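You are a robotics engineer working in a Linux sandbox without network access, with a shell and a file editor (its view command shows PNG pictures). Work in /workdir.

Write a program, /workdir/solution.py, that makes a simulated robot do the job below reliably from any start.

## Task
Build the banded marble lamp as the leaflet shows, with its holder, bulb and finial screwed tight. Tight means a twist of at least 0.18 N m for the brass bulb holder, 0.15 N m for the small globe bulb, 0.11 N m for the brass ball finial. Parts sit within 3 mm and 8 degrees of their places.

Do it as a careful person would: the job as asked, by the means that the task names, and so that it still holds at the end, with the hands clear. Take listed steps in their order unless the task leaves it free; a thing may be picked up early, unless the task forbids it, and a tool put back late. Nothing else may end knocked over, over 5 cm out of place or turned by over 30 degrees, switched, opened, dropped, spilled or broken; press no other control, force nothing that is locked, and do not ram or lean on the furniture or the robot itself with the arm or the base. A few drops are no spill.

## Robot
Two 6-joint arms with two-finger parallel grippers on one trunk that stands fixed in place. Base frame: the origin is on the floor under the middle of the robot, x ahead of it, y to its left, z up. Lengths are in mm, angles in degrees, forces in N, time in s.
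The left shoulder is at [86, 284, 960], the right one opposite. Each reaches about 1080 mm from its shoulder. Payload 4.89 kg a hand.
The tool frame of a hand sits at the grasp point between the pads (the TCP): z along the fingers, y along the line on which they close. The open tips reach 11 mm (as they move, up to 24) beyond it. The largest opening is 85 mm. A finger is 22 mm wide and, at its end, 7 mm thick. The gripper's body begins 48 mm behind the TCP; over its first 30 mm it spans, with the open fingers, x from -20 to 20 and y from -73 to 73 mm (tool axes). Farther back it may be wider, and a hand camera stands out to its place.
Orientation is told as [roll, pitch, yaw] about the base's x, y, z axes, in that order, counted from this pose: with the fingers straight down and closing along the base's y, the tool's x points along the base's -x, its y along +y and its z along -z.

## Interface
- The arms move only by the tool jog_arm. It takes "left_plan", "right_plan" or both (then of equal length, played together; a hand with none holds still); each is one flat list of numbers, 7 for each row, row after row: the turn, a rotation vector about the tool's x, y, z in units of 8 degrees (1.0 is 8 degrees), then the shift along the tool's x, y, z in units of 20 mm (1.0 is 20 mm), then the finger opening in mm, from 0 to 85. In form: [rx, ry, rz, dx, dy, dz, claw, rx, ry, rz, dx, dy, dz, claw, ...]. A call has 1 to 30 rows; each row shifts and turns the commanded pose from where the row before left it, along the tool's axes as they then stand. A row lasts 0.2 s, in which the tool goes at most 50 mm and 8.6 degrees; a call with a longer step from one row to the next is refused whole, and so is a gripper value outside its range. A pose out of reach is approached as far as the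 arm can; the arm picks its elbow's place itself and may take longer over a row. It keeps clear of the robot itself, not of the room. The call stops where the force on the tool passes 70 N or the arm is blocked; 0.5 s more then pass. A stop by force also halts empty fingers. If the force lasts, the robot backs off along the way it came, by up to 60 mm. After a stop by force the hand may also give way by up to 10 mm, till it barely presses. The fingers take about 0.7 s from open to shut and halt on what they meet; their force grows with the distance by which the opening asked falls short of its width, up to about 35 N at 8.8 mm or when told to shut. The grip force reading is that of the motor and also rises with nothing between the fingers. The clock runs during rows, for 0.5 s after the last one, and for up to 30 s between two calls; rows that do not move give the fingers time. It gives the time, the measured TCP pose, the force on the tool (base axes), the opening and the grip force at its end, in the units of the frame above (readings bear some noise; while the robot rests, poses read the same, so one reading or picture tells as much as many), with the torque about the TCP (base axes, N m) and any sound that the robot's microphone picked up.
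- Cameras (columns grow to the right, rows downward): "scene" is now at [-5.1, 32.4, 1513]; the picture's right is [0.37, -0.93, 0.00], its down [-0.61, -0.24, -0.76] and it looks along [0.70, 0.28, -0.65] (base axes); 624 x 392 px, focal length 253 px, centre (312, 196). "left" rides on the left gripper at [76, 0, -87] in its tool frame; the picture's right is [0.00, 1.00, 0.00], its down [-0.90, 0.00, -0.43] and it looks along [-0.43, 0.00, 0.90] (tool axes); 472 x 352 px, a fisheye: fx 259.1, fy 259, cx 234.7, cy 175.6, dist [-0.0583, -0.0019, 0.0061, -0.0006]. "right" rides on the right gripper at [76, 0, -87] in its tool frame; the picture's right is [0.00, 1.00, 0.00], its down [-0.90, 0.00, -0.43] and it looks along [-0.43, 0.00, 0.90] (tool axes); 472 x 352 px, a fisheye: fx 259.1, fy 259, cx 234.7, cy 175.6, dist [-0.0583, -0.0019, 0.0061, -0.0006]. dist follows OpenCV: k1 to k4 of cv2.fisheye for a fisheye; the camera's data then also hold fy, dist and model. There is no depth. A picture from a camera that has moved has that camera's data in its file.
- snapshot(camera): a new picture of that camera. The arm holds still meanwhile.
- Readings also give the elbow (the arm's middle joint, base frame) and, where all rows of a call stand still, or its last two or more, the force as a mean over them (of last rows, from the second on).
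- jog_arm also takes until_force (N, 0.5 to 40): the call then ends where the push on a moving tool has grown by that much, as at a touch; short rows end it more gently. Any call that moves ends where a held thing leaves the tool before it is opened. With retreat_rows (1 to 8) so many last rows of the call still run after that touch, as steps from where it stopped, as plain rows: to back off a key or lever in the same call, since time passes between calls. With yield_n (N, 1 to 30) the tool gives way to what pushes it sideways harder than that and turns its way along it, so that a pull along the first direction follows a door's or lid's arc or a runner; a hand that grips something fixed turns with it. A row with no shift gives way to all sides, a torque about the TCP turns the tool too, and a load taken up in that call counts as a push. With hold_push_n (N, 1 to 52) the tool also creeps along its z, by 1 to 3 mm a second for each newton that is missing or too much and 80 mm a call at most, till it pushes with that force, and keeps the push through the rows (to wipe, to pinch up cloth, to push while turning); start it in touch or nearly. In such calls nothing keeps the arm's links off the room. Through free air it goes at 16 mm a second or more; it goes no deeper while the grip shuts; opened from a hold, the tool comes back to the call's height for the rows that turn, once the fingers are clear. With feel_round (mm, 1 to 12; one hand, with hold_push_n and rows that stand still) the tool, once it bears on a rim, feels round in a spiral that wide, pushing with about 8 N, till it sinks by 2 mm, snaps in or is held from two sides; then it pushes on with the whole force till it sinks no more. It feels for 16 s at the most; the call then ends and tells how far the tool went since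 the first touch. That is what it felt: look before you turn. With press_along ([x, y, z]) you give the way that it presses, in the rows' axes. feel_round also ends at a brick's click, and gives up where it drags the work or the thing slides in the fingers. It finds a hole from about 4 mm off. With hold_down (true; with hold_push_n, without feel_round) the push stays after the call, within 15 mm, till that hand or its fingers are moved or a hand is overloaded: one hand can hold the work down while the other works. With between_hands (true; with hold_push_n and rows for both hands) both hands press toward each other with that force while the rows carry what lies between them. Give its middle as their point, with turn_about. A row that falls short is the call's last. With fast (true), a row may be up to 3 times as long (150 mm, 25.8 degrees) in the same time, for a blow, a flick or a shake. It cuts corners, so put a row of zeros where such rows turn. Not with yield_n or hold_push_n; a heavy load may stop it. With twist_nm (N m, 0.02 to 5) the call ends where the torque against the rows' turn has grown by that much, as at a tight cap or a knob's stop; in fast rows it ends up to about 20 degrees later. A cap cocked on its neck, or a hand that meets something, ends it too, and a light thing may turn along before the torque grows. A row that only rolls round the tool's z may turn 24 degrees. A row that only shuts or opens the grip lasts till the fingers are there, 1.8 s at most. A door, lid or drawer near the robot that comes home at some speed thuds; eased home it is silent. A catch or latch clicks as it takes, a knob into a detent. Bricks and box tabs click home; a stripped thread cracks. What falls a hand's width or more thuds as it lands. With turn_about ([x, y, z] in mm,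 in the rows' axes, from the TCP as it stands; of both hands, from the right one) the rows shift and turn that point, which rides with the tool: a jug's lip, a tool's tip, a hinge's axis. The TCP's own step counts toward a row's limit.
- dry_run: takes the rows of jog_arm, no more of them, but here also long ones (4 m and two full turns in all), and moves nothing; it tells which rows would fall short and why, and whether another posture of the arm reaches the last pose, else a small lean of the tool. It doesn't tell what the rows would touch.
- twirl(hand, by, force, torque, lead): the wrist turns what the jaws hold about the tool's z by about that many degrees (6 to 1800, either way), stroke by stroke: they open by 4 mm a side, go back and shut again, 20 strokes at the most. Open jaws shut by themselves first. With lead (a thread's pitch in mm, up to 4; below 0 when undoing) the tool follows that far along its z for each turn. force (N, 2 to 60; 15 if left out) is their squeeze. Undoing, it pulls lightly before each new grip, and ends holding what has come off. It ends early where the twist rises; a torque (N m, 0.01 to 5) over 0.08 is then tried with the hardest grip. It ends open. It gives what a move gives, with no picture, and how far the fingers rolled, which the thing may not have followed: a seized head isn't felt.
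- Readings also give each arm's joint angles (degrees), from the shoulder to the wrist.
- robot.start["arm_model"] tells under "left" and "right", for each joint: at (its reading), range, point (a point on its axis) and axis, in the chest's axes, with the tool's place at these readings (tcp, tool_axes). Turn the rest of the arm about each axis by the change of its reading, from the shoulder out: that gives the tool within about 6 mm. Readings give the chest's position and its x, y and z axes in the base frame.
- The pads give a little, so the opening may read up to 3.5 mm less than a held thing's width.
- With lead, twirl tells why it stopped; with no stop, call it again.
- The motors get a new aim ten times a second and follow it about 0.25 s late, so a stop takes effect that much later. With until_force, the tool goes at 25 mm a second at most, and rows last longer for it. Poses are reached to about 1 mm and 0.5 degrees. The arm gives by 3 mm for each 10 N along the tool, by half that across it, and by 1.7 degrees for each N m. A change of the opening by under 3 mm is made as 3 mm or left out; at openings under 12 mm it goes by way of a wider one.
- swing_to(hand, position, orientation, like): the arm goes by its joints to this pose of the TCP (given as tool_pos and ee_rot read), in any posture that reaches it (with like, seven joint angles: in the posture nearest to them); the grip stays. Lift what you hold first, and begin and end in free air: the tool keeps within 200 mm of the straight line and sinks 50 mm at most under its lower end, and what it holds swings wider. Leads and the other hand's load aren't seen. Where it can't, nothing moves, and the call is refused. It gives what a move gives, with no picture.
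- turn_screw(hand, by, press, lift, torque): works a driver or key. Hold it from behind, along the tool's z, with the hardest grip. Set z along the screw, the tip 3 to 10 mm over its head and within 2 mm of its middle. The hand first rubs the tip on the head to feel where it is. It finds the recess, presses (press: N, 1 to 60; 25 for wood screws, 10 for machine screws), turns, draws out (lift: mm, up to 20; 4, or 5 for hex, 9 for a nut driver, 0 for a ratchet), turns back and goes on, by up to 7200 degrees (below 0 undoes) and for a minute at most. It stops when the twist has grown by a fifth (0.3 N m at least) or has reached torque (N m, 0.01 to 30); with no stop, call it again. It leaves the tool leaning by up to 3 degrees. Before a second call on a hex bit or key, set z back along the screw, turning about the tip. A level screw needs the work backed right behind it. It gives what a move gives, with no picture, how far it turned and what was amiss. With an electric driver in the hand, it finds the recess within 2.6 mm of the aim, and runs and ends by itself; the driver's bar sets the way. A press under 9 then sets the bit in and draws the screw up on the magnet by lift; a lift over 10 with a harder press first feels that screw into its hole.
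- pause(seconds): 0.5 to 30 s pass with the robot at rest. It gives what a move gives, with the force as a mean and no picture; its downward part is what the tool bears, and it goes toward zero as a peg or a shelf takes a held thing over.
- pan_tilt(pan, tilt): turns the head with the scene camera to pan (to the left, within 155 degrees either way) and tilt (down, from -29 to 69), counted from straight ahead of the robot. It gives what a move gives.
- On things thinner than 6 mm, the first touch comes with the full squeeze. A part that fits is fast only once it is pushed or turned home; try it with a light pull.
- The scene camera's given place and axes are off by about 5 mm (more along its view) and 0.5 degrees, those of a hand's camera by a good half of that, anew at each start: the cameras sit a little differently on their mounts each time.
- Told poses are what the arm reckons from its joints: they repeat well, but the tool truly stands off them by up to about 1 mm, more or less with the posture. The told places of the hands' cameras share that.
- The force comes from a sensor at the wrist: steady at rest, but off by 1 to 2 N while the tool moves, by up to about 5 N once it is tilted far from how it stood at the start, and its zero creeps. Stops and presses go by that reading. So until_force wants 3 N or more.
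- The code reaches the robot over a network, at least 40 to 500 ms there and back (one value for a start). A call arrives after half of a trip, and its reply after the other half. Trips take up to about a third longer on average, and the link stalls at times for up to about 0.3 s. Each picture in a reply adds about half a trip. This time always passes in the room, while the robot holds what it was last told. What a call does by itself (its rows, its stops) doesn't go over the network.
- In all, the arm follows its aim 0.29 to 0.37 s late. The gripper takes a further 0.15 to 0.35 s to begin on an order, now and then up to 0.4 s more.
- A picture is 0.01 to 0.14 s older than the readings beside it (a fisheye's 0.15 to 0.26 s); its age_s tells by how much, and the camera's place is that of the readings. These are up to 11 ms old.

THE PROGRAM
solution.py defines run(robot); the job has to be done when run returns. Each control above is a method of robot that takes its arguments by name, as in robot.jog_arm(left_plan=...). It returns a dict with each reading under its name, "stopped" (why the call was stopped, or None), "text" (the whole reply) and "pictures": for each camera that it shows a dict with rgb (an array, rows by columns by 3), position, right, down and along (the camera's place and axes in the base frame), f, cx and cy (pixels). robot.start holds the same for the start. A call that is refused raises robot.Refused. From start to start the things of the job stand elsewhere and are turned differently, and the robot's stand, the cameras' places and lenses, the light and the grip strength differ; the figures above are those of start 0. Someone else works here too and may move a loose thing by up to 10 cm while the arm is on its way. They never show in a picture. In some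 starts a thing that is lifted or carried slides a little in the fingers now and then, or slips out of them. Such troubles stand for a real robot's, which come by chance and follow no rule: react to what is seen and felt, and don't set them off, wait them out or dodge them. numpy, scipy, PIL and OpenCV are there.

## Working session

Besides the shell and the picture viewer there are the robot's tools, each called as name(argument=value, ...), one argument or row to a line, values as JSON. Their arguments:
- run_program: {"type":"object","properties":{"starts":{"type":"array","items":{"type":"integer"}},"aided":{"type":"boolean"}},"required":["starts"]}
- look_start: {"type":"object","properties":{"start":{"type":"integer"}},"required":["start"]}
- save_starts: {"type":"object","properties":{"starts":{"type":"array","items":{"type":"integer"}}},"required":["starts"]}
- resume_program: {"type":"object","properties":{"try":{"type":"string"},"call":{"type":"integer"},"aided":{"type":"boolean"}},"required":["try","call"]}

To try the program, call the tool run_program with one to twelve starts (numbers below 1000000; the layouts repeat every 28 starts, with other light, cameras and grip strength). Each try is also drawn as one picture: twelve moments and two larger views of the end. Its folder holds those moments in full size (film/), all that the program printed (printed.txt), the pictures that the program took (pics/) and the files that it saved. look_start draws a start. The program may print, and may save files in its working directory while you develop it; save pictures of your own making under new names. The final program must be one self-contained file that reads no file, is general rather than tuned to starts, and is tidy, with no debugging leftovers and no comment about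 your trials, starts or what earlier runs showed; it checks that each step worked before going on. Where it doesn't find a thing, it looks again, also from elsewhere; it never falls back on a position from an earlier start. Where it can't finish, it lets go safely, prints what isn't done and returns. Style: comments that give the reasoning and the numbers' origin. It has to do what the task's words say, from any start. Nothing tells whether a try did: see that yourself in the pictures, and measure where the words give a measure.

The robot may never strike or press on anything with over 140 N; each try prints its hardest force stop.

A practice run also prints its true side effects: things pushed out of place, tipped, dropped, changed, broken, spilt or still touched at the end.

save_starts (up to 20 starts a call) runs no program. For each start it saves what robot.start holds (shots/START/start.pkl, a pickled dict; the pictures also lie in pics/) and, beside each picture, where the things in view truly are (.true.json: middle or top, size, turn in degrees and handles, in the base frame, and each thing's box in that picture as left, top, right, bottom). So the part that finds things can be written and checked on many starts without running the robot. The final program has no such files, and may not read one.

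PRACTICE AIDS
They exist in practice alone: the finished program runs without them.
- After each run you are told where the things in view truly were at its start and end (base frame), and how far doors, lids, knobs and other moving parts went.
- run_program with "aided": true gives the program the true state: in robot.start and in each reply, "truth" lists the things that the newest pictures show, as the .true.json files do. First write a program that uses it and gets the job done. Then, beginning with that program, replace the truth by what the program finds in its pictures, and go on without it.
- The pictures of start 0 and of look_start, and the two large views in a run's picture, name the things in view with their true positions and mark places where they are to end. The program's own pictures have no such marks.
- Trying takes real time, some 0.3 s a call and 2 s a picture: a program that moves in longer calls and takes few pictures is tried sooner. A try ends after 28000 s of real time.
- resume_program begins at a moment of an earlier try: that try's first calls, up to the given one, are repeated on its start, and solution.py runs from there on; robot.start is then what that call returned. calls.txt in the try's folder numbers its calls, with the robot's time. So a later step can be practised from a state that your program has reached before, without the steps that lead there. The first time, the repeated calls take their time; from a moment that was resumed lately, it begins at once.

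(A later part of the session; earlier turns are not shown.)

```bash
cd /workdir; cat src/70_plan* src/80_shop*
```

```text
# ======================================================================================
# Choosing grips, and regrips where one grip cannot both pick a part up and fit it
# ======================================================================================

FIXED = ('leaflet', 'peg board', 'stand')  # these are to stay where they are
LEAN = 90 / 7  # grips are tried in steps of this about the line on which the fingers close
HOVER = 55.0  # height of the last look over a grip: the fingertips then clear all small parts


class Step:
    """One picture of the leaflet. Heights are those of the part's underside over the foot's.

    seat: where it ends; meets: where it first touches its partner; clears: from where on it
    can move sideways. leans: the usable grips, best first. aside: how far it is held back
    so that the camera sees the partner past it.
    """

    def __init__(self, kind, seat, meets, leans, yaws, aside=0.0, clears=None, rests=None, thread=None):
        self.kind, self.seat, self.meets, self.leans, self.yaws, self.aside = kind, seat, meets, leans, yaws, aside
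        self.rests, self.thread = seat if rests is None else rests, thread
        self.clears = (meets if clears is None else clears) + 18

    def goals(self, base):
        return [base @ pose(self.seat * UP, turn(UP, yaw)) for yaw in self.yaws]

    def stand_off(self, seated):
        """The tool's pose for the look before fitting, from its pose with the part seated."""
        return shifted(seated, (self.meets + 18 - self.seat) * UP - self.aside * unit(seated[:3, 0] * [1, 1, 0]))


SQUARE, ROUND = range(0, 360, 90), range(0, 360, 30)
# On the rod the hand leans by 39 degrees or more: the rod then passes the palm, and the camera
# looks straight down on the part. For the lowest block it leans more, to keep the camera off the rod.
STEPS = [
    Step('short block', 26, ROD_TOP, (3, 4), SQUARE, 50),
    Step('band', 58, ROD_TOP, (3, 4), SQUARE, 42),
    Step('thin block', 64, ROD_TOP, (3, 4), SQUARE, 42),
    Step('band', 76, ROD_TOP, (3, 4), SQUARE, 42),
    Step('thin block', 82, ROD_TOP, (3, 4), SQUARE, 42),
    Step('band', 94, ROD_TOP, (3, 4, 2), SQUARE, 42),
    Step('tall block', 100, ROD_TOP, (3, 4, 2), SQUARE, 55),
    Step('saddle', 144, ROD_TOP, (0, 1, 2, -1), SQUARE, 50),
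    Step('holder', 150, ROD_TOP, (0,), ROUND, 25, rests=157, thread=(1.5, 0.27)),
    Step('bulb', 168, 190, (0,), ROUND, 25, rests=178, thread=(2.8, 0.22)),
    Step('harp', 150, 168, (0,), (0, 180), clears=249),
    Step('shade', 166, 181, (0, 1, -1, 2), range(30, 390, 60), clears=280),
    Step('finial', 268, 280, (0,), ROUND, 25, rests=276, thread=(1.0, 0.16)),
]

# The stand's spare cup holds the bulb upright while the hand changes to a grip from above.
CUP = Step('bulb', STAND_SEAT, 30, (-3, 4, 3, -4, 5, -2, 2), ROUND, 0)

# Where each part is pinched: the height on its axis, and its width there.
PINCH = {'foot': (125, 12), 'short block': (26, 48), 'band': (3, 43), 'thin block': (6, 40), 'tall block': (38, 52),
         'saddle': (3, 32), 'holder': (30, 30), 'bulb': (GLOBE, 45), 'finial': (KNOB, 27), 'harp': (110, 21), 'shade': (99, 2)}


def pinches(thing):
    """Points and closing directions, in the part's frame."""
    centre, up = PINCH[thing.kind][0] * UP, thing.T[2, :3]
    if thing.kind == 'shade':  # by its wall, clear of the spokes
        return [(centre + SHADE_RADIUS * heading(a), heading(a)) for a in range(0, 360, 30) if a % 120]
    if thing.kind == 'harp':  # off square, so that the camera sees both legs
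        return [(centre, heading(a)) for a in (65, 115)]
    if thing.kind in ('holder', 'bulb', 'finial'):
        if abs(up[2]) > 0.8:
            return [(centre, heading(a)) for a in range(0, 180, 30)]
        return [(20 * UP if thing.kind == 'holder' else centre, unit(cross(up, UP)))]
    return [(centre, Y)] if thing.kind == 'saddle' else [(centre, X), (centre, Y)]


class Grip:
    def __init__(self, G, lean, width):
        self.G, self.lean, self.width = G, lean, width  # G: the tool's pose in the part's frame
        self.opening = min(85.0, max(width + 14, 24))


def grips(thing):
    """Grips from above the bench, each as deep as the part's underside allows."""
    shape, up, width = thing.shape, thing.T[2, :3], PINCH[thing.kind][1]
    # A plate that leans on something is gripped above its own underside, whatever is beneath it.
    normal = np.sign(up[2]) * UP if abs(up[2]) > 0.75 else up
    floor = (shape.corners @ normal).min() + 1.5
    if thing.kind == 'band' and thing.T[2, 3] > TABLE + BOARD + 5:  # on its peg there is room below
        floor -= 4.5
    tip = fingertip(width)
    pad = np.array([(x, 0, tip - z) for x in (-PAD_HALF, 0, PAD_HALF) for z in (0, 8, 18, 30)])
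    across = np.arange(0, 45, 0.5)
    for centre, line_of_closing in pinches(thing):
        for axis, lean in itertools.product((line_of_closing, -line_of_closing), range(-13, 15)):
            R = turn(axis, lean * LEAN) @ np.column_stack([cross(UP, axis), axis, -UP])
            if abs(axis @ up) > 0.6 or R[:, 2] @ up > -0.42:
                continue
            G = pose(centre - (tip - 10) * R[:, 2], R)
            G = shifted(G, max(0, floor - (place(G, pad) @ normal).min()) * normal)
            found = width
            if thing.kind in ('short block', 'tall block'):  # tapered: the widest place under the pad counts
                inside = shape.distance((place(G, pad)[:, None] + across[:, None] * axis).reshape(-1, 3)) < 0
                found = 2 * across[inside.reshape(len(pad), -1).any(0)].max(initial=0)
            yield Grip(G, lean, found)


def hover_over(T):
    """Above a gripping pose, along the pads."""
    return shifted(T, HOVER * unit(UP - T[2, 1] * T[:3, 1]))


def backed(T, by=55.0):
    return shifted(T, -by * T[:3, 2])


def but(things, *left_out):
    return [thing for thing in things if thing not in left_out]


def can_grip(side, thing, grip, others, margin=2.5):
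    """Whether the open hand gets to a part and away again, there where the part lies."""
    T = thing.T @ grip.G
    if joints(side, hover_over(T)) is None or joints(side, T) is None:
        return False
    near = [other for other in others if other.kind != 'peg board' or thing.kind != 'band']
    return (free(side, T, grip.opening, near, margin)
            and hand_gap(T, grip.opening, others + [thing]) > 0.5
            and all(free(side, pose_, grip.opening, others, margin) for pose_ in between(T, hover_over(T), 28)))


def lifts_off(thing, others):
    """Whether nothing lies on the part."""
    others = [other for other in others if other.kind not in FIXED]
    return all(load_gap(Thing(thing.kind, shifted(thing.T, lift * UP)), others) > -2.5 for lift in (6, 12, 20))


class Planner:
    """Plans for one part among the other things. A plan is a list of (side, grip, where it is put)."""

    def __init__(self, others, bench, step=None, base=None, away=()):
        self.others, self.bench, self.step, self.base = others, bench, step, base
        self.away = away  # points, and how far from them things had better be put down
        self.fittings = {}

    def picks(self, thing, leans=None):
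        """Reachable grips with their cost, cheapest first; clearance is checked when they are drawn."""
        options = []
        for grip in grips(thing):
            for side in SIDES if leans is None or grip.lean in leans else ():
                T = thing.T @ grip.G
                q = joints(side, T)
                if q is not None:
                    # With the camera under the hand, or the hand very flat, there is little to see by.
                    options.append((strain(q) + (T[2, 0] < -0.1) + (T[2, 2] > -0.6), side, grip))
        return sorted(options, key=lambda option: option[0])

    def fitting(self, side, grip):
        """The best of the part's equivalent goals for this grip, with its cost."""
        key = side, grip.G.round(1).tobytes()
        if key not in self.fittings:
            step, options = self.step, []
            for goal in step.goals(self.base):
                T = goal @ grip.G
                poses = [T, step.stand_off(T), backed(T), shifted(T, (step.clears - step.seat) * UP)]
                angles = [joints(side, pose_) for pose_ in poses]
                if all(q is not None for q in angles):
                    # Twirling needs room for the roll to go either way.
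                    roll = abs(angles[0][5]) / 60 if step.yaws is ROUND else 0
                    options.append((max(map(strain, angles)) + roll, goal, poses))
            self.fittings[key] = next(((cost, goal) for cost, goal, poses in sorted(options, key=lambda o: o[0])
                                       if all(free(side, T, grip.opening, self.others, 0.5) for T in poses)), None)
        return self.fittings[key]

    def direct(self, thing):
        best = np.inf, None
        for cost, side, grip in self.picks(thing, self.step.leans):
            cost += 0.7 * self.step.leans.index(grip.lean)
            if cost < best[0] and can_grip(side, thing, grip, self.others) and self.fitting(side, grip):
                more, goal = self.fitting(side, grip)
                best = min(best, (cost + more, [(side, grip, goal)]), key=lambda option: option[0])
        return best[1]

    def spots(self, thing, count=7):
        """Open places on the bench, those within easy reach of both arms first."""
        room = room_map(self.bench, self.others)
        cells = np.argwhere(room[::4, ::4] > min(thing.shape.radius, SHADE_RADIUS) + 18) * 4
        places = np.column_stack([GRID_LOW + CELL * cells, np.zeros(len(cells))])
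        reach = np.sort([np.linalg.norm((places - shoulder(side))[:, :2], axis=1) for side in SIDES], axis=0)
        worth = np.minimum(room[tuple(cells.T)], 120) - np.maximum(reach[0] - 800, 0) - 0.25 * np.maximum(reach[1] - 840, 0)
        for point, distance in self.away:
            worth -= 3 * np.maximum(distance - np.linalg.norm((places - point)[:, :2], axis=1), 0)
        found = []
        while len(found) < count and worth.max(initial=-np.inf) > -300:
            found.append(places[worth.argmax()])
            worth[np.linalg.norm(places - found[-1], axis=1) < 70] = -np.inf
        return found

    def placings(self, thing, ups):
        """Ways to pick the part up and put it down with one of the given sides up."""
        picks = [option for option in self.picks(thing) if can_grip(option[1], thing, option[2], self.others)]
        spots = self.spots(thing) if picks else ()
        for up in ups:
            rest = Rest(thing.kind, up, 360).T
            options = []
            for cost, side, grip in picks:
                tool = rest @ grip.G
                if abs(tool[2, 1]) < 0.3 and tool[2, 2] < -0.42 and bench_gap(tool, grip.width) > 0.5:
                    options.append((cost + 2 * (1 + tool[2, 2]) + (tool[2, 0] < -0.1), side, grip))
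            options.sort(key=lambda option: option[0])
            for spot, off in itertools.product(spots, (0, 45, -45, 90, -90, 135, -135, 180)):
                for _, side, grip in options[:5]:
                    yaw = bearing(spot - shoulder(side)) + off + 20 - bearing(cross(UP, (rest @ grip.G)[:3, 1]))
                    there = Thing(thing.kind, shifted(turned(rest, turn(UP, yaw), np.zeros(3)), spot))
                    if can_grip(side, there, grip, self.others, 8) and joints(side, backed(there.T @ grip.G)) is not None:
                        yield side, grip, there
                        break

    def plan(self, thing, regrips):
        if not regrips:
            return self.direct(thing)
        for up in ways_up(thing)[:None if regrips > 1 else 1]:
            for side, grip, there in itertools.islice(self.placings(thing, [up]), 16 if regrips == 1 else 8):
                rest = self.plan(there, regrips - 1)
                if rest:
                    return [(side, grip, there.T)] + rest
        return None


def ways_up(thing):
    """The sides of a part that can be up when it is put down: upright first, then on the way to that."""
    upright = [] if thing.kind in ('bulb', 'harp') else [UP]  # these two do not stand by themselves
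    if thing.kind in ON_ITS_SIDE:
        across = [heading(yaw) for yaw in SQUARE] if 'block' in thing.kind else [unit(thing.T[2, :3] * [1, 1, 0] + 1e-3 * X)]
        return upright + [tipped(ON_ITS_SIDE[thing.kind], toward) for toward in across]
    return upright


def footprint(thing):
    return cv2.convexHull(cell_of(place(thing.T, thing.shape.corners))[:, ::-1].astype(np.int32))


def room_map(bench, things):
    """For each cell, the distance to the nearest thing or to the bench's edge."""
    bare = bench.copy()
    for thing in things:
        cv2.fillConvexPoly(bare, footprint(thing), 0)
    return CELL * cv2.distanceTransform(bare, cv2.DIST_L2, 5)


# ======================================================================================
# What the robot knows of the bench, and how it looks at it
# ======================================================================================

# x, y, pitch and yaw of the hand for the overview. Every place within reach is seen from at
# least three sides, and 300 mm over the bench the hand clears all that stands on it at first.
OVERVIEW = {
    'left': [(700, 660, 0, 0), (800, 620, -10, -70), (870, 420, -8, 0), (700, 400, 0, 0), (790, 300, -5, 90),
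             (820, 170, -10, -10), (680, 150, 0, 0)],
    'right': [(680, 60, 0, 0), (830, -30, -18, 15), (790, -60, -12, -80), (680, -200, 0, 0), (860, -230, -8, 0),
              (790, -280, 0, 80)],
}
CLOSE_REACHES = (8, 5, 3, 2, 1.2)  # px: a close picture shows the survey's 2 to 3 mm of error larger
PRESENT = 0.3  # close up, a thing in its place scores 0.4 to 0.85, and an empty place under 0.2
LEANING = (8, 8, 0.7, 1.5, 1.5, 8)  # one picture tells little of height and tilt, so these stay near what is known


def viewpoints(point, distance, things, count):
    """Poses from which a hand camera sees a point from different sides."""
    options = []
    for side, yaw, lean in itertools.product(SIDES, range(0, 360, 30), (0, 20, 40)):
        outward = unit((point - shoulder(side)) * [1, 1, 0])
        R = turn(cross(outward, UP), lean) @ hand_down(yaw)
        T = pose(point - R @ place(CAMERA, distance * UP), R)
        q, sight = joints(side, T), R @ CAMERA[:3, 2]
        if q is not None and sight[2] < -0.6:
            options.append((strain(q) + lean / 40 + q[0] / 40, side, T, sight))
    chosen = []
    while options and len(chosen) < count:
        # A second picture is worth most from a new direction, and quickest with the same arm.
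        options.sort(key=lambda o: o[0] + sum(max(0, 55 - angle(o[3], c[3])) / 12 + (o[1] != c[1]) for c in chosen))
        _, side, T, _ = option = options.pop(0)
        eye = place(T, CAMERA[:3, 3])
        hidden = any(solid.hides(place(inverse(thing.T), [point]), place(inverse(thing.T), eye), 3.0)[0]
                     for thing in things if np.linalg.norm(thing.middle - point) > 25 for solid in thing.shape.solids)
        if not hidden and bench_gap(T, 85) > 55 and free(side, T, 85, things, 15):
            chosen.append(option)
    return [(side, T) for _, side, T, _ in chosen]


def grooves(holder, view):
    """The ripple in brightness along the holder's upper half less that along its lower half."""
    eye = place(inverse(holder.T), view.T[:3, 3])
    heights = np.arange(5, 35.1, 0.25)
    skin = np.array([15 * heading(bearing(eye) + a) + heights[:, None] * UP for a in range(-50, 51, 10)])
    profile = view.sample(view.rgb.astype(np.float32), view.project(place(holder.T, skin))).mean(-1)
    # The grooves are 3 mm apart, which is 12 samples: the difference of two blurs passes that.
    ripple = abs(cv2.GaussianBlur(profile, (9, 1), 1.5) - cv2.GaussianBlur(profile, (31, 1), 6))
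    return ripple[:, (heights > 22) & (heights < 33)].mean() - ripple[:, (heights > 7) & (heights < 18)].mean()


class Workshop:
    def __init__(self, robot):
        self.link = Link(robot)
        self.arms = {side: Arm(self.link, side) for side in SIDES}
        self.things = []  # all that is known to be on the bench or in a hand
        self.lamp = []  # the foot and the parts fitted to it, in order
        self.bench = None

    def loose(self, kind=None):
        return [thing for thing in but(self.things, *self.lamp) if kind in (None, thing.kind)]

    def travel(self, arm, T):
        load = None if arm.held is None else (arm.held.kind, arm.in_hand)
        way = route(arm.side, arm.tool, T, arm.opening if load is None else arm.width + 4, but(self.things, arm.held),
                    self.arms[OTHER[arm.side]].spine, load)
        if way is None:
            raise Trouble(f'the {arm.side} arm finds no free way')
        arm.follow(way, rest=2)

    def park(self, arm):
        if np.linalg.norm(arm.tool[:3, 3] - PARK[arm.side][:3, 3]) > 20:
            self.travel(arm, PARK[arm.side])

    def go(self, arm, T):
        self.park(self.arms[OTHER[arm.side]])
        self.travel(arm, T)

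    def views_from(self, poses):
        """Pictures from those of the poses that can be got to."""
        views = []
        for side, T in poses:
            arm = self.arms[side]
            try:
                self.go(arm, T)
            except Trouble:
                continue
            if arm.opening < 85:  # wide open, the fingers hide the least
                arm.fingers(85)
            views.append(arm.look())
        return views

    def overview(self):
        poses = []
        for side in SIDES:
            for x, y, pitch, yaw in OVERVIEW[side]:
                heights = (pose((x, y, TABLE + z), hand_down(yaw, pitch)) for z in (300, 330, 360))
                poses += [(side, T) for T in heights if free(side, T, 85, self.things, 25)][:1]
        return self.views_from(poses)

    def survey(self):
        """Look the whole bench over: keep what is where it was, and search for the rest."""
        views, first = self.overview(), self.bench is None
        if first:
            calibrate([], views, (5, 4, 2))
        ground = Ground(views)
        if first:
            self.bench = ground.bench
        self.things = self.lamp + [thing for thing in self.loose() if (settle(thing, views, self.things) or 0) > TRUSTED]
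        take_stock(ground, self.things)
        if first:
            calibrate([thing for thing in self.things if thing.kind != 'leaflet'], views, (2, 1.5))

    def confirm(self, group, views):
        """Correct the place of things that stand together from close pictures, which must show them."""
        before = [thing.T for thing in group]
        fit(group, views, self.things, RESTING if group[0].level else LEANING, CLOSE_REACHES)
        score = merit(group[0], views, self.things) if len(group) == 1 else support(group, views, self.things)
        if (score or 0) < PRESENT:
            for thing, T in zip(group, before):
                thing.T = T
            raise Trouble(f'the {group[0].kind} is not seen where it was')

    def vanished(self, view, but_for):
        """Loose things that this picture should show well, and does not."""
        near = [thing for thing in but(self.loose(), *but_for) if thing.kind != 'leaflet' and best_views(thing, [view])
                and np.linalg.norm(thing.middle - view.T[:3, 3]) < 300 + thing.shape.radius]
        shares = [(thing, support([thing], [view], self.things)) for thing in near]
        return [thing for thing, share in shares if share is not None and share < 0.15]

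    def inspect(self, thing):
        """Two close pictures settle a part's tilt, and which end of the holder is which."""
        if thing.inspected or thing.level and thing.kind != 'holder':
            return
        views = self.views_from(viewpoints(thing.middle, 175, self.things, 2))
        if not thing.level:
            fit([thing], views, self.things, FREE, CLOSE_REACHES)
        self.confirm([thing], views)
        if thing.kind == 'holder' and sum(grooves(thing, view) for view in views) < 0:
            thing.T = thing.T @ pose(2 * thing.shape.middle, turn(X, 180))
        thing.inspected = True

    def see_held(self, arm, view):
        """Find how the part lies between the pads. They leave it free to slide along them and to pivot."""
        frame = view.tool @ pose((fingertip(arm.width) - 10) * UP)
        spread = (3, 0.4, 3, 0.3, 1.5, 0.3)
        if arm.held.kind in ('bulb', 'finial'):
            # A ball can also swivel, but that shows only from the side: from above it hides its stem.
            swivel = 3 if angle(view.T[:3, 2], -arm.held.T[:3, 2]) > 45 else 0.15
            spread = spread[:3] + (swivel,) * 3
        elif arm.held.kind in ('harp', 'shade'):  # held by a small round hub, or by a thin wall
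            spread = spread[:3] + (1.5,) * 3
        score = fit([arm.held], [view], self.things, spread, CLOSE_REACHES, frame)
        arm.in_hand = inverse(view.tool) @ arm.held.T
        return score
```

```bash
cd /workdir; cat src/90_job*; cat dev/harness.py dev/build.sh dev/ck.py dev/lk.py dev/lg.sh dev/dv.py
```

```text
# ======================================================================================
# Building the lamp
# ======================================================================================

SCREWED = ('holder', 'bulb', 'finial')


def reaches(side, point):
    """Whether the hand gets to a point while pointing straight down."""
    return joints(side, pose(point, hand_down())) is not None


def hosts(side, step, base, others):
    """Whether this arm can fit the step's part to a foot at base."""
    planner = Planner(others, None, step, base)
    return any(planner.fitting(side, grip) for grip in grips(Thing(step.kind, base)) if grip.lean in step.leans[:2])


def gap_to(site, thing):
    if np.linalg.norm(thing.middle - site.middle) > thing.shape.radius + 170:
        return np.inf
    return site.shape.distance(place(inverse(site.T) @ thing.T, thing.shape.skin)).min()


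def in_the_way(site, others, gap=16.0):
    return [thing for thing in others if thing.kind not in FIXED + ('harp',) and gap_to(site, thing) < gap]


def sites(bench, foot, others):
    """Poses for the foot, those first that leave room around it and take the fewest extra moves."""
    fixed = [thing for thing in others if thing.kind in FIXED]
    room = room_map(bench, fixed)
    fetchers = {thing: {side for side in SIDES if reaches(side, thing.middle + HOVER * UP)} or set(SIDES) for thing in others}
    options = []
    for T in [foot.T] + [pose((x, y, TABLE)) for x in range(670, 860, 12) for y in range(-300, 350, 12)]:
        site, space = Thing('foot', T), room[tuple(np.clip(cell_of(T[:3, 3]), 0, np.subtract(GRID_SIZE, 1)))]
        if space < 64 or any(gap_to(site, thing) < 8 for thing in fixed):
            continue
        # The hand is highest with the harp, and for the parts up to the bulb never above 280 mm.
        high, low = ({side for side in SIDES if reaches(side, T[:3, 3] + height * UP)} for height in (380, 280))
        fitters = {step.kind: high if step.kind in ('harp', 'shade', 'finial') else low for step in STEPS}
        handed_over = [thing.kind for thing in others if thing.kind in fitters and not fetchers[thing] & fitters[thing.kind]]
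        if high and 'harp' not in handed_over:  # it stands nowhere but in its stand
            # What lies on its side has to be picked up and stood upright in any case.
            moves = sum(0.1 if thing.kind in SCREWED else 1 for thing in in_the_way(site, others))
            moves += len(handed_over) + (T is not foot.T) - 0.5 * (len(high) + len(low))
            options.append((moves - min(space, 130) / 25, site, fitters))
    for _, site, fitters in sorted(options, key=lambda option: option[0]):
        staying = but(others, *in_the_way(site, others)) + [site]
        if all(hosts(side, step, site.T, staying) for step in STEPS for side in fitters[step.kind]):
            yield site


class Fitter(Workshop):
    def pick(self, arm, part, grip):
        arm.opening = grip.opening
        self.go(arm, hover_over(part.T @ grip.G))
        view = arm.look()
        self.confirm([part], [view])
        for thing in self.vanished(view, [part]):
            raise Trouble(f'the {thing.kind} has been moved')
        T = part.T @ grip.G
        arm.follow([(between(T, hover_over(T), HOVER / 2 + 1))[0]], step=20)
        if arm.feel(T) > 1.5:
            raise Trouble(f'the fingers met something beside the {part.kind}')
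        off = (inverse(T) @ arm.tool)[:3, 3] * [1, 0, 1]  # closing centres the part between the pads
        arm.fingers(0)
        if not grip.width - 4.5 < arm.width < grip.width + 3.5:
            raise Trouble(f'the fingers shut to {arm.width} mm on the {part.kind}')
        arm.held, arm.in_hand = part, inverse(grip.G @ pose(off))
        if arm.feel(shifted(arm.tool, 22 * UP), force=25) > 3:
            raise Trouble(f'the {part.kind} is caught')
        arm.follow([shifted(arm.tool, (HOVER - 22) * UP)], step=15)

    def release(self, arm, grip):
        arm.held = None
        arm.fingers(grip.opening)

    def put(self, arm, grip, T):
        """Set the held part down on the bench."""
        part = arm.held
        self.go(arm, hover_over(T @ inverse(arm.in_hand)))
        self.see_held(arm, arm.look())
        tool = T @ inverse(arm.in_hand)
        arm.follow([shifted(tool, 12 * UP)], step=15)
        if not 0.5 < arm.feel(shifted(tool, -7 * UP), step=3) < 12:
            raise Trouble(f'the {part.kind} did not meet the bench where it should')
        self.release(arm, grip)
        part.T, part.level = T, True
        arm.follow([hover_over(arm.tool)], step=15, rest=2)
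        self.confirm([part], [arm.look()])

    def mate(self, arm, step, goal, partner):
        """Lower the held part onto its partner; returns the height that it has come to."""
        part, goal = arm.held, inverse(partner[0].T) @ goal

        def tool_at(height):
            return shifted(partner[0].T @ goal, (height - step.seat) * UP) @ inverse(arm.in_hand)

        def reached():
            return part.T[2, 3] - TABLE

        self.go(arm, step.stand_off(tool_at(step.seat)))
        # Part and partner in one picture: what is left of the camera's errors shifts both alike.
        view = arm.look()
        self.see_held(arm, view)
        self.confirm(partner, [view])
        # Each short move ends nearer its aim than a long one does.
        for over in (18, 8, 4):
            arm.follow([tool_at(step.meets + over)], step=15)
        for _ in range(4):
            arm.feel(shifted(arm.tool, (step.rests - 6 - reached()) * UP))
            if reached() < step.rests + 2.5:
                return reached()
            arm.feel_round()
        raise Trouble(f'the {part.kind} does not go on')

    def attach(self, arm, step, grip, goal, partner):
        part, goal_on_partner = arm.held, inverse(partner[0].T) @ goal
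        self.mate(arm, step, goal, partner)
        if step.thread:
            self.screw(arm, step)
        self.release(arm, grip)
        part.T, part.level = partner[0].T @ goal_on_partner, True
        arm.follow([backed(arm.tool)], step=15, rest=2)
        self.confirm(partner + [part], [arm.look()])

    def screw(self, arm, step):
        pitch, torque = step.thread
        arm.held = None
        for _ in range(2):
            stopped = self.link.call('twirl', hand=arm.side, by=1800, force=15, torque=torque, lead=pitch)
            arm.opening = arm.width
            if stopped:
                return
        raise Trouble(f'the {step.kind} does not come tight')

    def set_up_foot(self):
        """Make the next move toward standing the foot where both arms can work on it."""
        foot = self.loose('foot')[0]
        others = but(self.things, foot)
        for site in itertools.islice(sites(self.bench, foot, others), 20):
            # A part lying near the lamp would leave the leaning hand no room.
            lying_near = [thing for thing in in_the_way(site, others, 65) if thing.kind in SCREWED and thing.T[2, 2] < 0.9]
            if any(self.shift_aside(thing, [(site.middle, 190)]) for thing in in_the_way(site, others) + lying_near):
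                return
            if not in_the_way(site, others, 8) and (site.T is foot.T or self.move_foot(foot, site, others)):
                self.lamp = [foot]
                return
        raise Trouble('there is no place to build the lamp')

    def move_foot(self, foot, site, others):
        """Carry the foot by its rod, under which its weight hangs plumb."""
        ways = []
        for cost, side, grip in Planner(others, self.bench).picks(foot, range(-2, 5)):
            for yaw in SQUARE if can_grip(side, foot, grip, others) else ():
                there = Thing('foot', site.T @ pose(R=turn(UP, yaw)))
                if can_grip(side, there, grip, others):
                    ways.append((cost + strain(joints(side, there.T @ grip.G)) + abs(grip.lean - 1) / 4
                                 + angle(there.T[:3, 0], foot.T[:3, 0]) / 180, side, grip, there.T))
        if ways:
            _, side, grip, T = min(ways, key=lambda way: way[0])
            self.pick(self.arms[side], foot, grip)
            self.put(self.arms[side], grip, T)
        return bool(ways)

    def planner(self, step, part, without=()):
        base = self.loose('stand')[0].T @ pose(CUP_X * X) if step is CUP else self.lamp[0].T
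        return Planner(but(self.things, part, *without), self.bench, step, base, [(foot.middle, 190) for foot in self.lamp[:1]])

    def begin(self, step, part, regrips):
        """Carry out the first move of a plan with so many regrips, if there is such a plan."""
        plan = lifts_off(part, but(self.things, part)) and self.planner(step, part).plan(part, regrips)
        if plan:
            side, grip, T = plan[0]
            self.pick(self.arms[side], part, grip)
            if regrips:
                self.put(self.arms[side], grip, T)
            elif step is CUP:
                self.attach(self.arms[side], step, grip, T, self.loose('stand'))
            else:
                self.attach(self.arms[side], step, grip, T, self.lamp)
                self.lamp.append(part)
        return bool(plan)

    def advance(self, step):
        """Make the next move toward fitting this step's part."""
        parts = self.loose(step.kind)
        if not parts:
            raise Trouble(f'no {step.kind} is to be seen')
        for part in parts:
            self.inspect(part)
        if step.kind == 'bulb' and parts[0].T[2, 2] < 0.9:
            step = CUP
        if not any(self.begin(step, part, regrips) for regrips in range(3) for part in parts):
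            self.make_room(step, parts)

    def make_room(self, step, parts):
        """Move a loose neighbour that keeps the hand from a part."""
        pairs = [(part, other) for part in parts for other in but(self.loose(), part)
                 if other.kind not in FIXED + ('harp',) and np.linalg.norm(other.middle - part.middle) < 130 + other.shape.radius]
        for part, other in sorted(pairs, key=lambda pair: np.linalg.norm(pair[0].middle - pair[1].middle)):
            planner = self.planner(step, part, [other])
            if lifts_off(part, planner.others) and (planner.plan(part, 0) or planner.plan(part, 1)):
                if self.shift_aside(other, planner.away + [(part.middle, 170)]):
                    return
        raise Trouble(f'no grip on the {step.kind} is free')

    def shift_aside(self, thing, away):
        """Put a thing elsewhere, upright if that can be had in one move."""
        others = but(self.things, thing)
        if not lifts_off(thing, others):
            return False
        self.inspect(thing)
        if thing.kind == 'bulb' and thing.T[2, 2] < 0.9 and self.begin(CUP, thing, 0):
            return True
        for side, grip, there in Planner(others, self.bench, away=away).placings(thing, ways_up(thing)):
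            self.pick(self.arms[side], thing, grip)
            self.put(self.arms[side], grip, there.T)
            return True
        return False

    def recover(self):
        for arm in self.arms.values():
            if arm.held is not None and arm.width > 1:
                raise SystemExit('holding')
            arm.held = None
            if arm.opening == 0:
                arm.fingers(min(85, arm.width + 20))
            if arm.tool[2, 3] < 900:
                arm.follow([shifted(arm.tool, 55 * UP)], step=15)
        self.survey()

    def build(self):
        troubles = 0
        while len(self.lamp) <= len(STEPS) and troubles < 4:
            try:
                if self.bench is None:
                    self.survey()
                elif not self.lamp:
                    self.set_up_foot()
                else:
                    self.advance(STEPS[len(self.lamp) - 1])
            except Trouble as trouble:
                print(f'{trouble}; looking again')
                troubles += 1
                self.recover()
        for arm in self.arms.values():
            self.park(arm)


def run(robot):
    Fitter(robot).build()


# ---------------- dev harness (not in the final file) ----------------
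import pickle, time, os, traceback, json
np.set_printoptions(precision=1, suppress=True, linewidth=200)
KIND={'marble lamp foot':'foot','short marble block':'short block','brass band':'band','thin marble block':'thin block','tall marble block':'tall block','harp saddle':'saddle','brass lamp harp':'harp','small lampshade':'shade','brass bulb holder':'holder','small globe bulb':'bulb','brass ball finial':'finial','oak parts stand':'stand','oak peg board':'peg board'}
class Dev:
    n=0;job=None;log=None;truth=[];looks=[];t=0
def note(*a):
    Dev.log.write(f'[{Dev.n} {Dev.t:.0f}s] '+' '.join(str(x) for x in a)+'\n');Dev.log.flush()
class Spy:
    def __init__(s,r): s.r=r;s.start=r.start;s.Refused=r.Refused
    def __getattr__(s,name):
        def f(**k):
            try: o=getattr(s.r,name)(**k)
            except s.r.Refused as e: note('REFUSED',name,e);raise
            Dev.n+=1
            if o.get('truth'): Dev.truth=o['truth']
            if name!='snapshot':
                Dev.t=o['time_s'];h='left' if 'left_plan' in k or k.get('hand')=='left' else 'right'
                opt={a:(np.round(b,2).tolist() if a!='hand' else b) for a,b in k.items() if 'plan' not in a}
                note('   ',name[:5],h[0],len(k.get(h+'_plan',[]))//7,opt or '',o[h+'_tool_pos'],o[h+'_ee_rot'],'F',o[h+'_contact_force'],'T',o[h+'_torque'],'w',o[h+'_grip_width'],(o['stopped'] or '')[:400 if name=='twirl' else 75],
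                  {a:v for a,v in o.items() if not a.startswith(('left_','right_','chest','head','time','text','truth','pictures','stopped','left joints','right joints'))} or '')
            return o
        return f
def state(j):
    ix={id(t):i for i,t in enumerate(j.things)}
    return dict(n=Dev.n,things=[dict(kind=t.kind,T=t.T,level=t.level,inspected=t.inspected) for t in j.things],lamp=[ix[id(t)] for t in j.lamp],bench=None if j.bench is None else np.packbits(j.bench),
      arms={h:(a.mount.error,a.opening,ix.get(id(a.held)),a.in_hand) for h,a in j.arms.items()})
def restore(j,S):
    Dev.n=S['n'];j.things=[]
    for d in S['things']:
        t=Thing(d['kind'],d['T'],d['level']);t.inspected=d['inspected'];j.things.append(t)
    j.lamp=[j.things[i] for i in S['lamp']];j.bench=None if S['bench'] is None else np.unpackbits(S['bench']).reshape(GRID_SIZE)
    for h,(e,o,i,H) in S['arms'].items():
        a=j.arms[h];a.mount.correct(e-a.mount.error);a.opening=o;a.held=None if i is None else j.things[i];a.in_hand=H
def err(t):
    c=[a for a in Dev.truth if KIND.get(a['name'])==t.kind]
    if not c: return ''
    a=min(c,key=lambda a:np.linalg.norm(t.middle-a['centre']))
    return f"err {t.middle-a['centre']} tilt {angle(t.T[:3,2],UP):.0f}/{a['tilt']} yaw {(bearing(t.T[:3,0])-a['yaw']+45)%90-45:.1f}"
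def wrap(cls,name,before=None,after=None):
    f=getattr(cls,name)
    def g(s,*a,**k):
        x=before(s,*a,**k) if before else None
        try: r=f(s,*a,**k)
        except Trouble as e:
            if name in('confirm','see_held'): after(s,x,None,*a,**k)
            raise
        if after: after(s,x,r,*a,**k)
        return r
    setattr(cls,name,g)
def install():
    def looked(s,x,v):
        pickle.dump(dict(state(Dev.job),side=s.side,tool=v.tool,opening=v.opening,jpg=cv2.imencode('.png',v.rgb)[1],cam=dict(f=v.focal[0],fy=v.focal[1],cx=v.centre[0],cy=v.centre[1],dist=v.dist),truth=Dev.truth,bench=None),Dev.looks);Dev.looks.flush();note('    look')
    wrap(Arm,'look',None,looked)
    def ck(s,*a,**k):
        pickle.dump(state(s),open(f'ck{Dev.n}.pkl','wb'));note('CKPT',len(s.lamp),getattr(a[0],'kind','') if a else '',f'cpu {time.process_time():.0f}')
    wrap(Fitter,'advance',ck);wrap(Fitter,'set_up_foot',ck);wrap(Fitter,'recover',ck)
    wrap(Fitter,'pick',lambda s,a,p,g:note('PICK',p.kind,a.side,'lean',g.lean,'w',g.width,p.middle))
    wrap(Fitter,'put',lambda s,a,g,T:note('PUT',T[:3,3],T[2,:3]))
    wrap(Fitter,'mate',lambda s,a,st,*r:note('MATE',st.kind),lambda s,x,r,*a:note('  reached',r))
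    wrap(Workshop,'confirm',lambda s,g,v:g[0].T,lambda s,x,r,g,v:note('  confirm',g[0].kind,len(g),'moved',g[0].T[:3,3]-x[:3,3],turn_vector(g[0].T[:3,:3]@x[:3,:3].T),'sup',round(support(g,v,s.things) or 0,2),err(g[0]),err(g[-1]) if len(g)>1 else ''))
    wrap(Workshop,'see_held',lambda s,a,v:(a.held.T,support([a.held],[v],s.things)),lambda s,x,r,a,v:note('  held moved',a.held.middle-place(x[0],a.held.shape.middle),turn_vector(a.held.T[:3,:3]@x[0][:3,:3].T),'sup',round(x[1] or 0,2),round(r or 0,2),err(a.held)))
    wrap(Workshop,'survey',None,lambda s,x,r:note('SURVEY missing',missing(s.things),[(t.kind,round(t.score,2)) for t in s.things],{h:a.mount.error for h,a in s.arms.items()}))
    old=Trouble.__init__
    Trouble.__init__=lambda s,m:(old(s,m),note('TROUBLE',m))[0]
def run(robot):
    Dev.log=open('log.txt','w');Dev.looks=open('looks.pkl','wb');install()
    Dev.job=j=Fitter(Spy(robot))
    if RESUME: restore(j,pickle.load(open(RESUME,'rb')))
    try: MAIN(j)
    except BaseException: print(traceback.format_exc()[-200:]);note(traceback.format_exc())
    print('lamp',len(j.lamp),f'{Dev.t:.0f}s cpu {time.process_time():.0f}')
RESUME=None
def MAIN(j): j.build()
#!/bin/bash
# build.sh final | build.sh [resume ckpt|-] [extra.py]
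cd /workdir
if [ "$1" = final ]; then cat src/*.py > solution.py; exit; fi
cat src/*.py dev/harness.py > solution.py
[ -n "$1" ] && [ "$1" != - ] && echo "RESUME='/workdir/runs/$1'" >> solution.py
[ -n "$2" ] && cat dev/$2 >> solution.py
python3 -m py_compile solution.py && echo built
"""load(run,n) -> Fitter with state, no robot"""
from dv import *
class FakeRobot:
    Refused=Exception
    def __init__(s):
        s.start={}
        for h in SIDES:
            s.start.update({h+'_tool_pos':PARK[h][:3,3],h+'_ee_rot':[0,0,0],h+'_grip_width':85,h+'_joint angles':np.insert(joints(h,PARK[h]),2,0)})
def load(run,n):
    S=pickle.load(open(f'/workdir/runs/{run}/ck{n}.pkl','rb'));j=Fitter(FakeRobot());j.things=[]
    for d in S['things']:
        t=Thing(d['kind'],d['T'],d['level']);t.inspected=d['inspected'];j.things.append(t)
    j.lamp=[j.things[i] for i in S['lamp']];j.bench=np.unpackbits(S['bench']).reshape(GRID_SIZE)
    for h,(e,o,i,H) in S['arms'].items():
        a=j.arms[h];a.mount.correct(e-a.mount.error);a.opening=o;a.held=None if i is None else j.things[i];a.in_hand=H
    return j
"""lk.py run n1 n2 ... [-k zoom] [-b kind:radius] [-raw]: overlays of logged looks"""
from dv import *
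def looks_of(run):
    f=open(glob.glob(f'/workdir/runs/{run}*/looks.pkl')[0] if '_' not in run else f'/workdir/runs/{run}/looks.pkl','rb');o=[]
    while True:
        try:o.append(pickle.load(f))
        except EOFError:return o
def view_of(L):
    m=Mount();m.correct(L['arms'][L['side']][0])
    return View(dict(L['cam'],rgb=cv2.imdecode(L['jpg'],1)),L['side'],L['tool'],L['opening'],m)
def things_of(L): return [Thing(d['kind'],d['T'],d['level']) for d in L['things']]
if __name__=='__main__':
    a=sys.argv[1:];k=1;box=None;raw='-raw' in a;a=[x for x in a if x!='-raw'];cols=None
    if '-k' in a:i=a.index('-k');k=float(a[i+1]);del a[i:i+2]
    if '-c' in a:i=a.index('-c');cols=int(a[i+1]);del a[i:i+2]
    if '-b' in a:i=a.index('-b');box=a[i+1].split(':');del a[i:i+2]
    ims=[]
    for x in a:
        if '_' in x: LL={L['n']:L for L in looks_of(x)};r=x;continue
        L=LL[int(x)];v=view_of(L);TH=things_of(L);b=None
        if box:
            c=place(v.tool,[0,0,15]) if box[0]=='tcp' else min([t.middle for t in TH if t.kind.startswith(box[0])],key=lambda p:np.linalg.norm(p-v.tool[:3,3]))
            b=(c,float(box[1]))
        ims.append(label(overlay(v,[] if raw else TH,k,b),f'{r[-7:]} {x}'))
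    grid(ims,cols or max(1,min(len(ims),int(1900/ims[0].shape[1]))))
#!/bin/bash
# lg.sh run from to : log lines between call numbers
awk -v a=${2:-0} -v b=${3:-99999} '{n=substr($1,2)+0} n>=a && n<=b' /workdir/runs/$1/log.txt | sed 's/array(//g; s/np.float64//g; s/, /,/g; s/stopped in row/STOP/; s/the force on the tool changed by as much.*asked/touch/; s/the force on the tool changed by .*/touch/' | cut -c1-${4:-230}
"""dev helpers: load src modules, load logs"""
import glob,pickle,json,time,sys
exec(''.join(open(f).read() for f in sorted(glob.glob('/workdir/src/*.py'))))
from vlib import grid,label,face,plane
np.set_printoptions(precision=2,suppress=True,linewidth=200)
KIND={'marble lamp foot':'foot','short marble block':'short block','brass band':'band','thin marble block':'thin block','tall marble block':'tall block','harp saddle':'saddle','brass lamp harp':'harp','small lampshade':'shade','brass bulb holder':'holder','small globe bulb':'bulb','brass ball finial':'finial','oak parts stand':'stand','oak peg board':'peg board'}
def truth(s):
    T={}
    for c in ('scene','left','right'):
        for t in json.load(open(f'/workdir/shots/{s%28}/pics/000_{c}.true.json'))['things']: T[(t['name'],tuple(t['centre']))]=t
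    return [dict(t,kind=KIND[t['name']]) for t in T.values() if t['name'] in KIND]
def mounts(): return {'left':Mount(),'right':Mount()}
def survey_views(s,M,run='007'):
    return [View(p,h,pose(*T),w,M[h]) for h,T,w,p in pickle.load(open(f'/workdir/runs/{run}_start{s}/log.pkl','rb'))]
def overlay(v,things,k=3,box=None,hand=False,others=None):
    im=cv2.resize(v.rgb,None,fx=k,fy=k,interpolation=cv2.INTER_CUBIC)
    for t in things:
        P,_=v.contour(t,things if others is None else others)
        for u in v.project(P): cv2.circle(im,tuple(((u+.5)*k-.5).round().astype(int).tolist()),1 if k>3 else 0,(255,0,0),-1)
    if hand:
        for s in v.hand:
            c=s.corners; P=np.vstack([line(a,b,4,True) for a,b in itertools.combinations(c,2)])
            cv2.polylines(im,[cv2.convexHull((v.project(place(v.tool,P))*k).astype(np.int32))],True,(0,255,255))
    if box is not None:
        u=v.project(np.array(box[0],float))*k;r=int(box[1]*k)
        im=cv2.getRectSubPix(im,(2*r,2*r),(float(round(u[0]))+.5,float(round(u[1]))+.5))
    return im
def lying_thing(kind,c,az,tilt,level=True):
    R=turn(UP,az)@turn(Y,tilt);return Thing(kind,pose(np.array(c)-R@SHAPES[kind].middle,R),level)
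def true_things(s,kinds=('foot','short block','tall block','thin block','band','shade','peg board','stand')):
    out=[]
    for t in truth(s):
        if t['kind'] in kinds:
            R=turn(UP,t['yaw']);out.append(Thing(t['kind'],pose([*t['centre'][:2],t['foot_top_z'][0]],R)))
    return out
def close_views(M):
    return [(n,t,View(p,h,pose(*T),85,M[h])) for n,h,t,p,T in pickle.load(open('/workdir/runs/005_start0/log.pkl','rb'))[6:]]
def gauge(v,o,u,w,x0,x1,z0,z1,k,step=10):
    a=x0+(np.arange(int((x1-x0)*k))+.5)/k;b=z1-(np.arange(int((z1-z0)*k))+.5)/k
    m=v.project(o+a[None,:,None]*u+b[:,None,None]*w).astype(np.float32)
    im=cv2.remap(v.rgb,m[...,0],m[...,1],cv2.INTER_CUBIC);g=im.copy()
    for x in range(-200,200,step): cv2.line(g,(int((x-x0)*k),0),(int((x-x0)*k),2000),(255,0,255) if x%50==0 else (0,0,255))
    for z in range(-200,200,step): cv2.line(g,(0,int((z1-z)*k)),(2000,int((z1-z)*k)),(255,0,255) if z%50==0 else (0,0,255));cv2.putText(im,str(z),(0,int((z1-z)*k)),0,.4,(255,255,255))
    return cv2.addWeighted(im,.8,g,.2,0)
def world(s):
    E,TT=pickle.load(open(f'/tmp/w{s}.pkl','rb'));M=mounts()
    for h in M: M[h].correct(E[h])
    return M,survey_views(s,M),[Thing(*a) for a in TT]
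```

```bash
cd /workdir; cat dev/x_t.py dev/x_h.py dev/x_stack.py dev/t11.py dev/t27.py dev/t20.py; ls /tmp/w*.pkl; ls runs/016_start0 runs/016_start0/film; cat runs/016_start0/printed.txt | head
```

```text
def curve(j,a,name,n=24,step=2.0):
    a.fingers(0);out=[]
    def rd():
        a.look();r=j.link.reading;y={t['name']:t['yaw'] for t in Dev.truth}
        out.append(f"{r[a.side+'_ee_rot'][2]:.1f} T{r[a.side+'_torque'][2]:.2f} p{[v for k,v in y.items() if name in k]} f{y.get('marble lamp foot')} sd{y.get('harp saddle')} sh{y.get('small lampshade')} {r.get('heard','')}".replace('.0',''))
    rd()
    for k in range(n):
        a.play([np.r_[0,0,step,0,0,0],np.zeros(6),np.zeros(6)]);rd()
    print(' | '.join(out))
def MAIN(j):
    t=j.link.reading['time_s']
    if t<800: curve(j,j.arms['right'],'holder',22,3)
    elif t<1000:
        a=j.arms['left'];a.opening=62;a.follow([pose((709.2,60,1000),hand_down(-100))],step=15);a.follow([pose((709.2,60,972),hand_down(-100))],step=10);curve(j,a,'bulb',22,3)
    else:
        j.link.call('twirl',hand='left',by=900,force=15,torque=.16,lead=1.0);curve(j,j.arms['left'],'finial',22,3)
def MAIN(j):
    Dev.n=361;a=j.arms['left'];a.opening=38
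    a.look()
    for k in range(4):
        st=j.link.call('twirl',hand='left',by=900,force=15,torque=.16,lead=1.0);a.look()
        note([t for t in Dev.truth if 'finial' in t['name'] or 'harp' in t['name'] or 'shade' in t['name']])
        if st: break
    a.follow([backed(a.tool)],step=15);a.look()
    f=j.loose('finial')[0];f.T=j.lamp[0].T@pose(268*UP);j.lamp.append(f)
    j.views_from(viewpoints(f.middle,150,j.things,3))
    j.park(a);j.park(j.arms['right'])
def MAIN(j):
    global STEPS
    old=Fitter.advance
    def adv(s,step):
        if step.kind=='holder': pickle.dump(state(s),open(f'ck{Dev.n}.pkl','wb'));note('CKPT stop');raise SystemExit
        old(s,step)
    Fitter.advance=adv
    j.build()
from dv import *
for s in map(int,sys.argv[1:]):
    M=mounts();V=survey_views(s,M);t0=time.time();calibrate([],V,(5,4,2));G=Ground(V);TR=truth(s);TH=[]
    take_stock(G,TH);t1=time.time();calibrate([t for t in TH if t.kind!='leaflet'],V,(2,1.5))
    o=[]
    for t in TH:
        if t.kind=='leaflet':continue
        a=min([a for a in TR if a['kind']==t.kind],key=lambda a:np.linalg.norm(t.middle-a['centre']));e=t.middle-a['centre']
        if t.kind=='peg board':e[2]=0
        tl=angle(t.T[:3,2],UP)-a['tilt']
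        if np.linalg.norm(e)>2 or abs(tl)>3 or t.score<.55:o.append(f'{t.kind} {t.score:.2f} {e.round(1)} {tl:.0f}')
    print(s,f'{t1-t0:.0f}+{time.time()-t1:.0f}s','MISSING',missing(TH),*o,sep=' | ')
    pickle.dump(({h:M[h].error for h in M},[(t.kind,t.T,t.level) for t in TH]),open(f'/tmp/w{s}.pkl','wb'))
from ck import *
n=sorted(int(f.split('ck')[-1][:-4]) for f in glob.glob('/workdir/runs/011_start3/ck*'))[-2]
j=load('011_start3',n);print(n)
for t in j.loose(): print(t.kind,t.middle,t.T[:3,2],t.level)
part=j.loose('thin block')[0];sad=j.loose('saddle')[0];step=STEPS[4]
print(lifts_off(part,but(j.things,part)),lifts_off(sad,but(j.things,sad)),overlap(part,sad))
p=j.planner(step,part,[sad]);print(lifts_off(part,p.others),p.plan(part,0),p.plan(part,1))
P=Planner(but(j.things,sad),j.bench);print([(c,s,g.lean) for c,s,g in P.picks(sad) if can_grip(s,sad,g,P.others)])
for c,s,g in P.picks(sad)[:8]:
    T=sad.T@g.G;print(s,g.lean,hand_gap(T,g.opening,[part]),hand_gap(T,g.opening,but(P.others,part)),hand_gap(T,g.opening,[sad]))
from dv import *
for s in range(28):
    M,V,TH=world(0) if s==0 else (M,V,TH)
    if s==0:bench=Ground(V).bench
    TH=true_things(s,('foot','short block','tall block','thin block','band','shade','peg board','stand','saddle','harp'))
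    TH+=[lying_thing(t['kind'],t['centre'],0,90) for t in truth(s) if t['kind'] in('holder','bulb','finial')]
    foot=of_kind(TH,'foot')[0];o=but(TH,foot);t0=time.time()
    S=next(sites(bench,foot,o),None)
    print(s,'foot',foot.T[:2,3],'site',S and (S.T[:2,3],[round(min(999,gap_to(S,t))) for t in o if t.kind in FIXED],[t.kind for t in in_the_way(S,o)]),f'{time.time()-t0:.1f}s')
/tmp/w0.pkl
/tmp/w1.pkl
/tmp/w10.pkl
/tmp/w11.pkl
/tmp/w2.pkl
/tmp/w3.pkl
/tmp/w4.pkl
/tmp/w5.pkl
/tmp/w6.pkl
/tmp/w7.pkl
/tmp/w8.pkl
/tmp/w9.pkl
runs/016_start0:
calls.txt
film
film.png
log.txt
looks.pkl
pics
printed.txt
solution.py

runs/016_start0/film:
00_971s.png
01_1023s.png
02_1023s.png
03_1080s.png
04_1080s.png
05_1141s.png
06_1141s.png
07_1234s.png
08_1234s.png
09_1334s.png
10_1334s.png
11_1361s.png
lamp 14 1361s cpu 1
```

```bash
cd /workdir; dev/lg.sh 012_start0 226 300 200 | head -90
```

```text
[226 0s] CKPT 9 holder cpu 1
[226 0s] PICK holder right lean 0 w 30 [ 718.7 -349.1  760. ]
[227 616s]     jog_a l 22  [500.7,501.0,1099.5] [0.0,-0.1,-0.2] F [0.1,0.6,-1.0] T [-0.09,0.0,0.0] w 45.6  
[228 621s]     jog_a r 18  [718.1,-349.1,839.2] [0.1,0.1,-68.7] F [-0.2,-1.8,-0.1] T [0.27,-0.04,0.01] w 44.4  
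[229 621s]     look
[229 621s]   confirm holder 1 moved [-0.9  0.2 -0. ] [-0.  -0.   3.6] sup 0.71 err [-0.2  1.1 -0. ] tilt 0/0 yaw -5.2 
[230 623s]     jog_a r 3  [718.0,-349.2,810.3] [-0.2,-0.3,-65.1] F [-0.2,-1.2,0.3] T [0.2,-0.07,0.01] w 44.4  
[231 625s]     jog_a r 6 {'until_force': 5.0} [717.7,-348.6,784.2] [-0.2,0.2,-65.1] F [-0.4,-1.1,0.4] T [0.16,-0.08,0.01] w 44.4  
[232 628s]     jog_a r 3  [717.8,-348.6,784.2] [0.0,0.2,-65.5] F [-0.2,-1.5,0.4] T [0.19,-0.05,0.03] w 29.6  
[233 630s]     jog_a r 5 {'until_force': 25} [717.7,-348.6,806.3] [0.0,0.2,-65.5] F [0.0,-1.2,-1.4] T [0.19,-0.03,-0.01] w 29.6  
[234 631s]     jog_a r 4  [717.3,-348.5,839.3] [0.0,0.2,-65.6] F [-0.4,-1.4,-1.2] T [0.2,-0.08,-0.01] w 29.6  
[234 631s] MATE holder
[235 638s]     jog_a r 29  [727.8,73.0,965.9] [-0.2,0.0,31.3] F [-0.1,-1.2,-0.6] T [0.16,-0.04,0.01] w 29.6  
[236 638s]     look
[236 638s]   held moved [ 1.9  1.  -2.5] [ 0.6 -1.1  0. ] sup 0.61 0.77 err [ 1.   1.1 -2.8] tilt 1/0 yaw -5.7
[236 638s]   confirm foot 9 moved [ 0.2 -0.2 -0. ] [ 0.  -0.  -0.1] sup 0.68 err [-0.3  0.3  0.5] tilt 0/0 yaw -0.0 err [-0.3  0.2 -0. ] tilt 0/0 yaw -0.0
[237 640s]     jog_a r 3  [706.9,59.7,967.4] [0.5,1.0,31.3] F [0.2,-1.1,-1.0] T [0.17,0.01,0.02] w 29.6  
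[238 642s]     jog_a r 2  [707.1,59.1,957.8] [0.0,1.0,30.8] F [-0.1,-1.0,-0.1] T [0.15,-0.02,0.01] w 29.6  
[239 643s]     jog_a r 2  [706.8,59.2,954.2] [0.1,1.6,30.8] F [-0.6,-0.6,-0.6] T [0.09,-0.11,0.03] w 29.6  
[240 645s]     jog_a r 3 {'until_force': 5.0} [707.4,59.4,946.0] [0.0,1.4,30.8] F [1.0,-0.6,-0.4] T [0.22,-0.19,0.0] w 29.6 STOP 3 (right hand): touch
[240 645s]   reached 159.27402857216043
[241 675s]     twirl r 0 {'hand': 'right','by': 360,'force': 15,'torque': 0.27,'lead': 1.5} [709.5,60.5,945.3] [-0.4,2.1,30.6] F [-0.2,-1.3,-0.1] T [0.21,-0.06,0.0] w 45.2  {'fingers rolled': 360.0,'s
[241 675s] time_s: 675.1 | left_tool_pos: [500.6,501.0,1099.5] | left_ee_rot: [0.0,-0.1,-0.2] | left_contact_force: [-0.4,1.6,-0.7] | left_mean force: [-0.52,1.48,-0.74] | left_torque: [-0.23,-0.09,0.
[242 675s]     look
[243 705s]     twirl r 0 {'hand': 'right','by': 360,'force': 15,'torque': 0.27,'lead': 1.5} [709.5,60.7,944.2] [-0.5,2.1,30.9] F [-0.6,-1.5,-0.1] T [0.24,-0.09,0.02] w 44.4  {'fingers rolled': 360.0,'
[243 705s] time_s: 705.4 | left_tool_pos: [500.6,501.0,1099.5] | left_ee_rot: [0.0,-0.1,-0.2] | left_contact_force: [-0.3,1.4,-0.3] | left_mean force: [-0.35,1.28,-0.44] | left_torque: [-0.23,-0.07,0.
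[244 705s]     look
[245 736s]     twirl r 0 {'hand': 'right','by': 360,'force': 15,'torque': 0.27,'lead': 1.5} [709.9,61.1,942.4] [-0.7,2.0,30.5] F [-0.5,-1.3,0.2] T [0.2,-0.09,0.01] w 44.4  {'fingers rolled': 360.0,'st
[245 736s] time_s: 735.6 | left_tool_pos: [500.6,501.0,1099.5] | left_ee_rot: [0.0,-0.1,-0.2] | left_contact_force: [-0.3,0.8,-0.1] | left_mean force: [-0.44,0.85,-0.31] | left_torque: [-0.14,-0.07,0.
[246 736s]     look
[247 766s]     twirl r 0 {'hand': 'right','by': 360,'force': 15,'torque': 0.27,'lead': 1.5} [709.2,60.9,941.2] [-1.1,2.2,30.5] F [-0.5,-1.5,0.3] T [0.25,-0.1,0.0] w 44.4  {'fingers rolled': 360.0,'str
[247 766s] time_s: 766.1 | left_tool_pos: [500.6,501.0,1099.5] | left_ee_rot: [0.0,-0.1,-0.2] | left_contact_force: [-0.8,1.6,-0.4] | left_mean force: [-0.88,1.29,-0.44] | left_torque: [-0.23,-0.13,0.
[248 766s]     look
[249 792s]     twirl r 0 {'hand': 'right','by': 360,'force': 15,'torque': 0.27,'lead': 1.5} [709.5,61.0,940.7] [-0.4,2.3,40.8] F [-0.8,-1.0,-0.4] T [0.14,-0.14,-0.01] w 44.4 the twist at the wrist ros
[249 792s] time_s: 792.0 | left_tool_pos: [500.6,501.0,1099.5] | left_ee_rot: [0.0,-0.1,-0.2] | left_contact_force: [-0.8,1.5,-0.6] | left_mean force: [-0.83,1.62,-0.61] | left_torque: [-0.22,-0.13,0.
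[250 792s]     look
[250 792s] Traceback (most recent call last):
```

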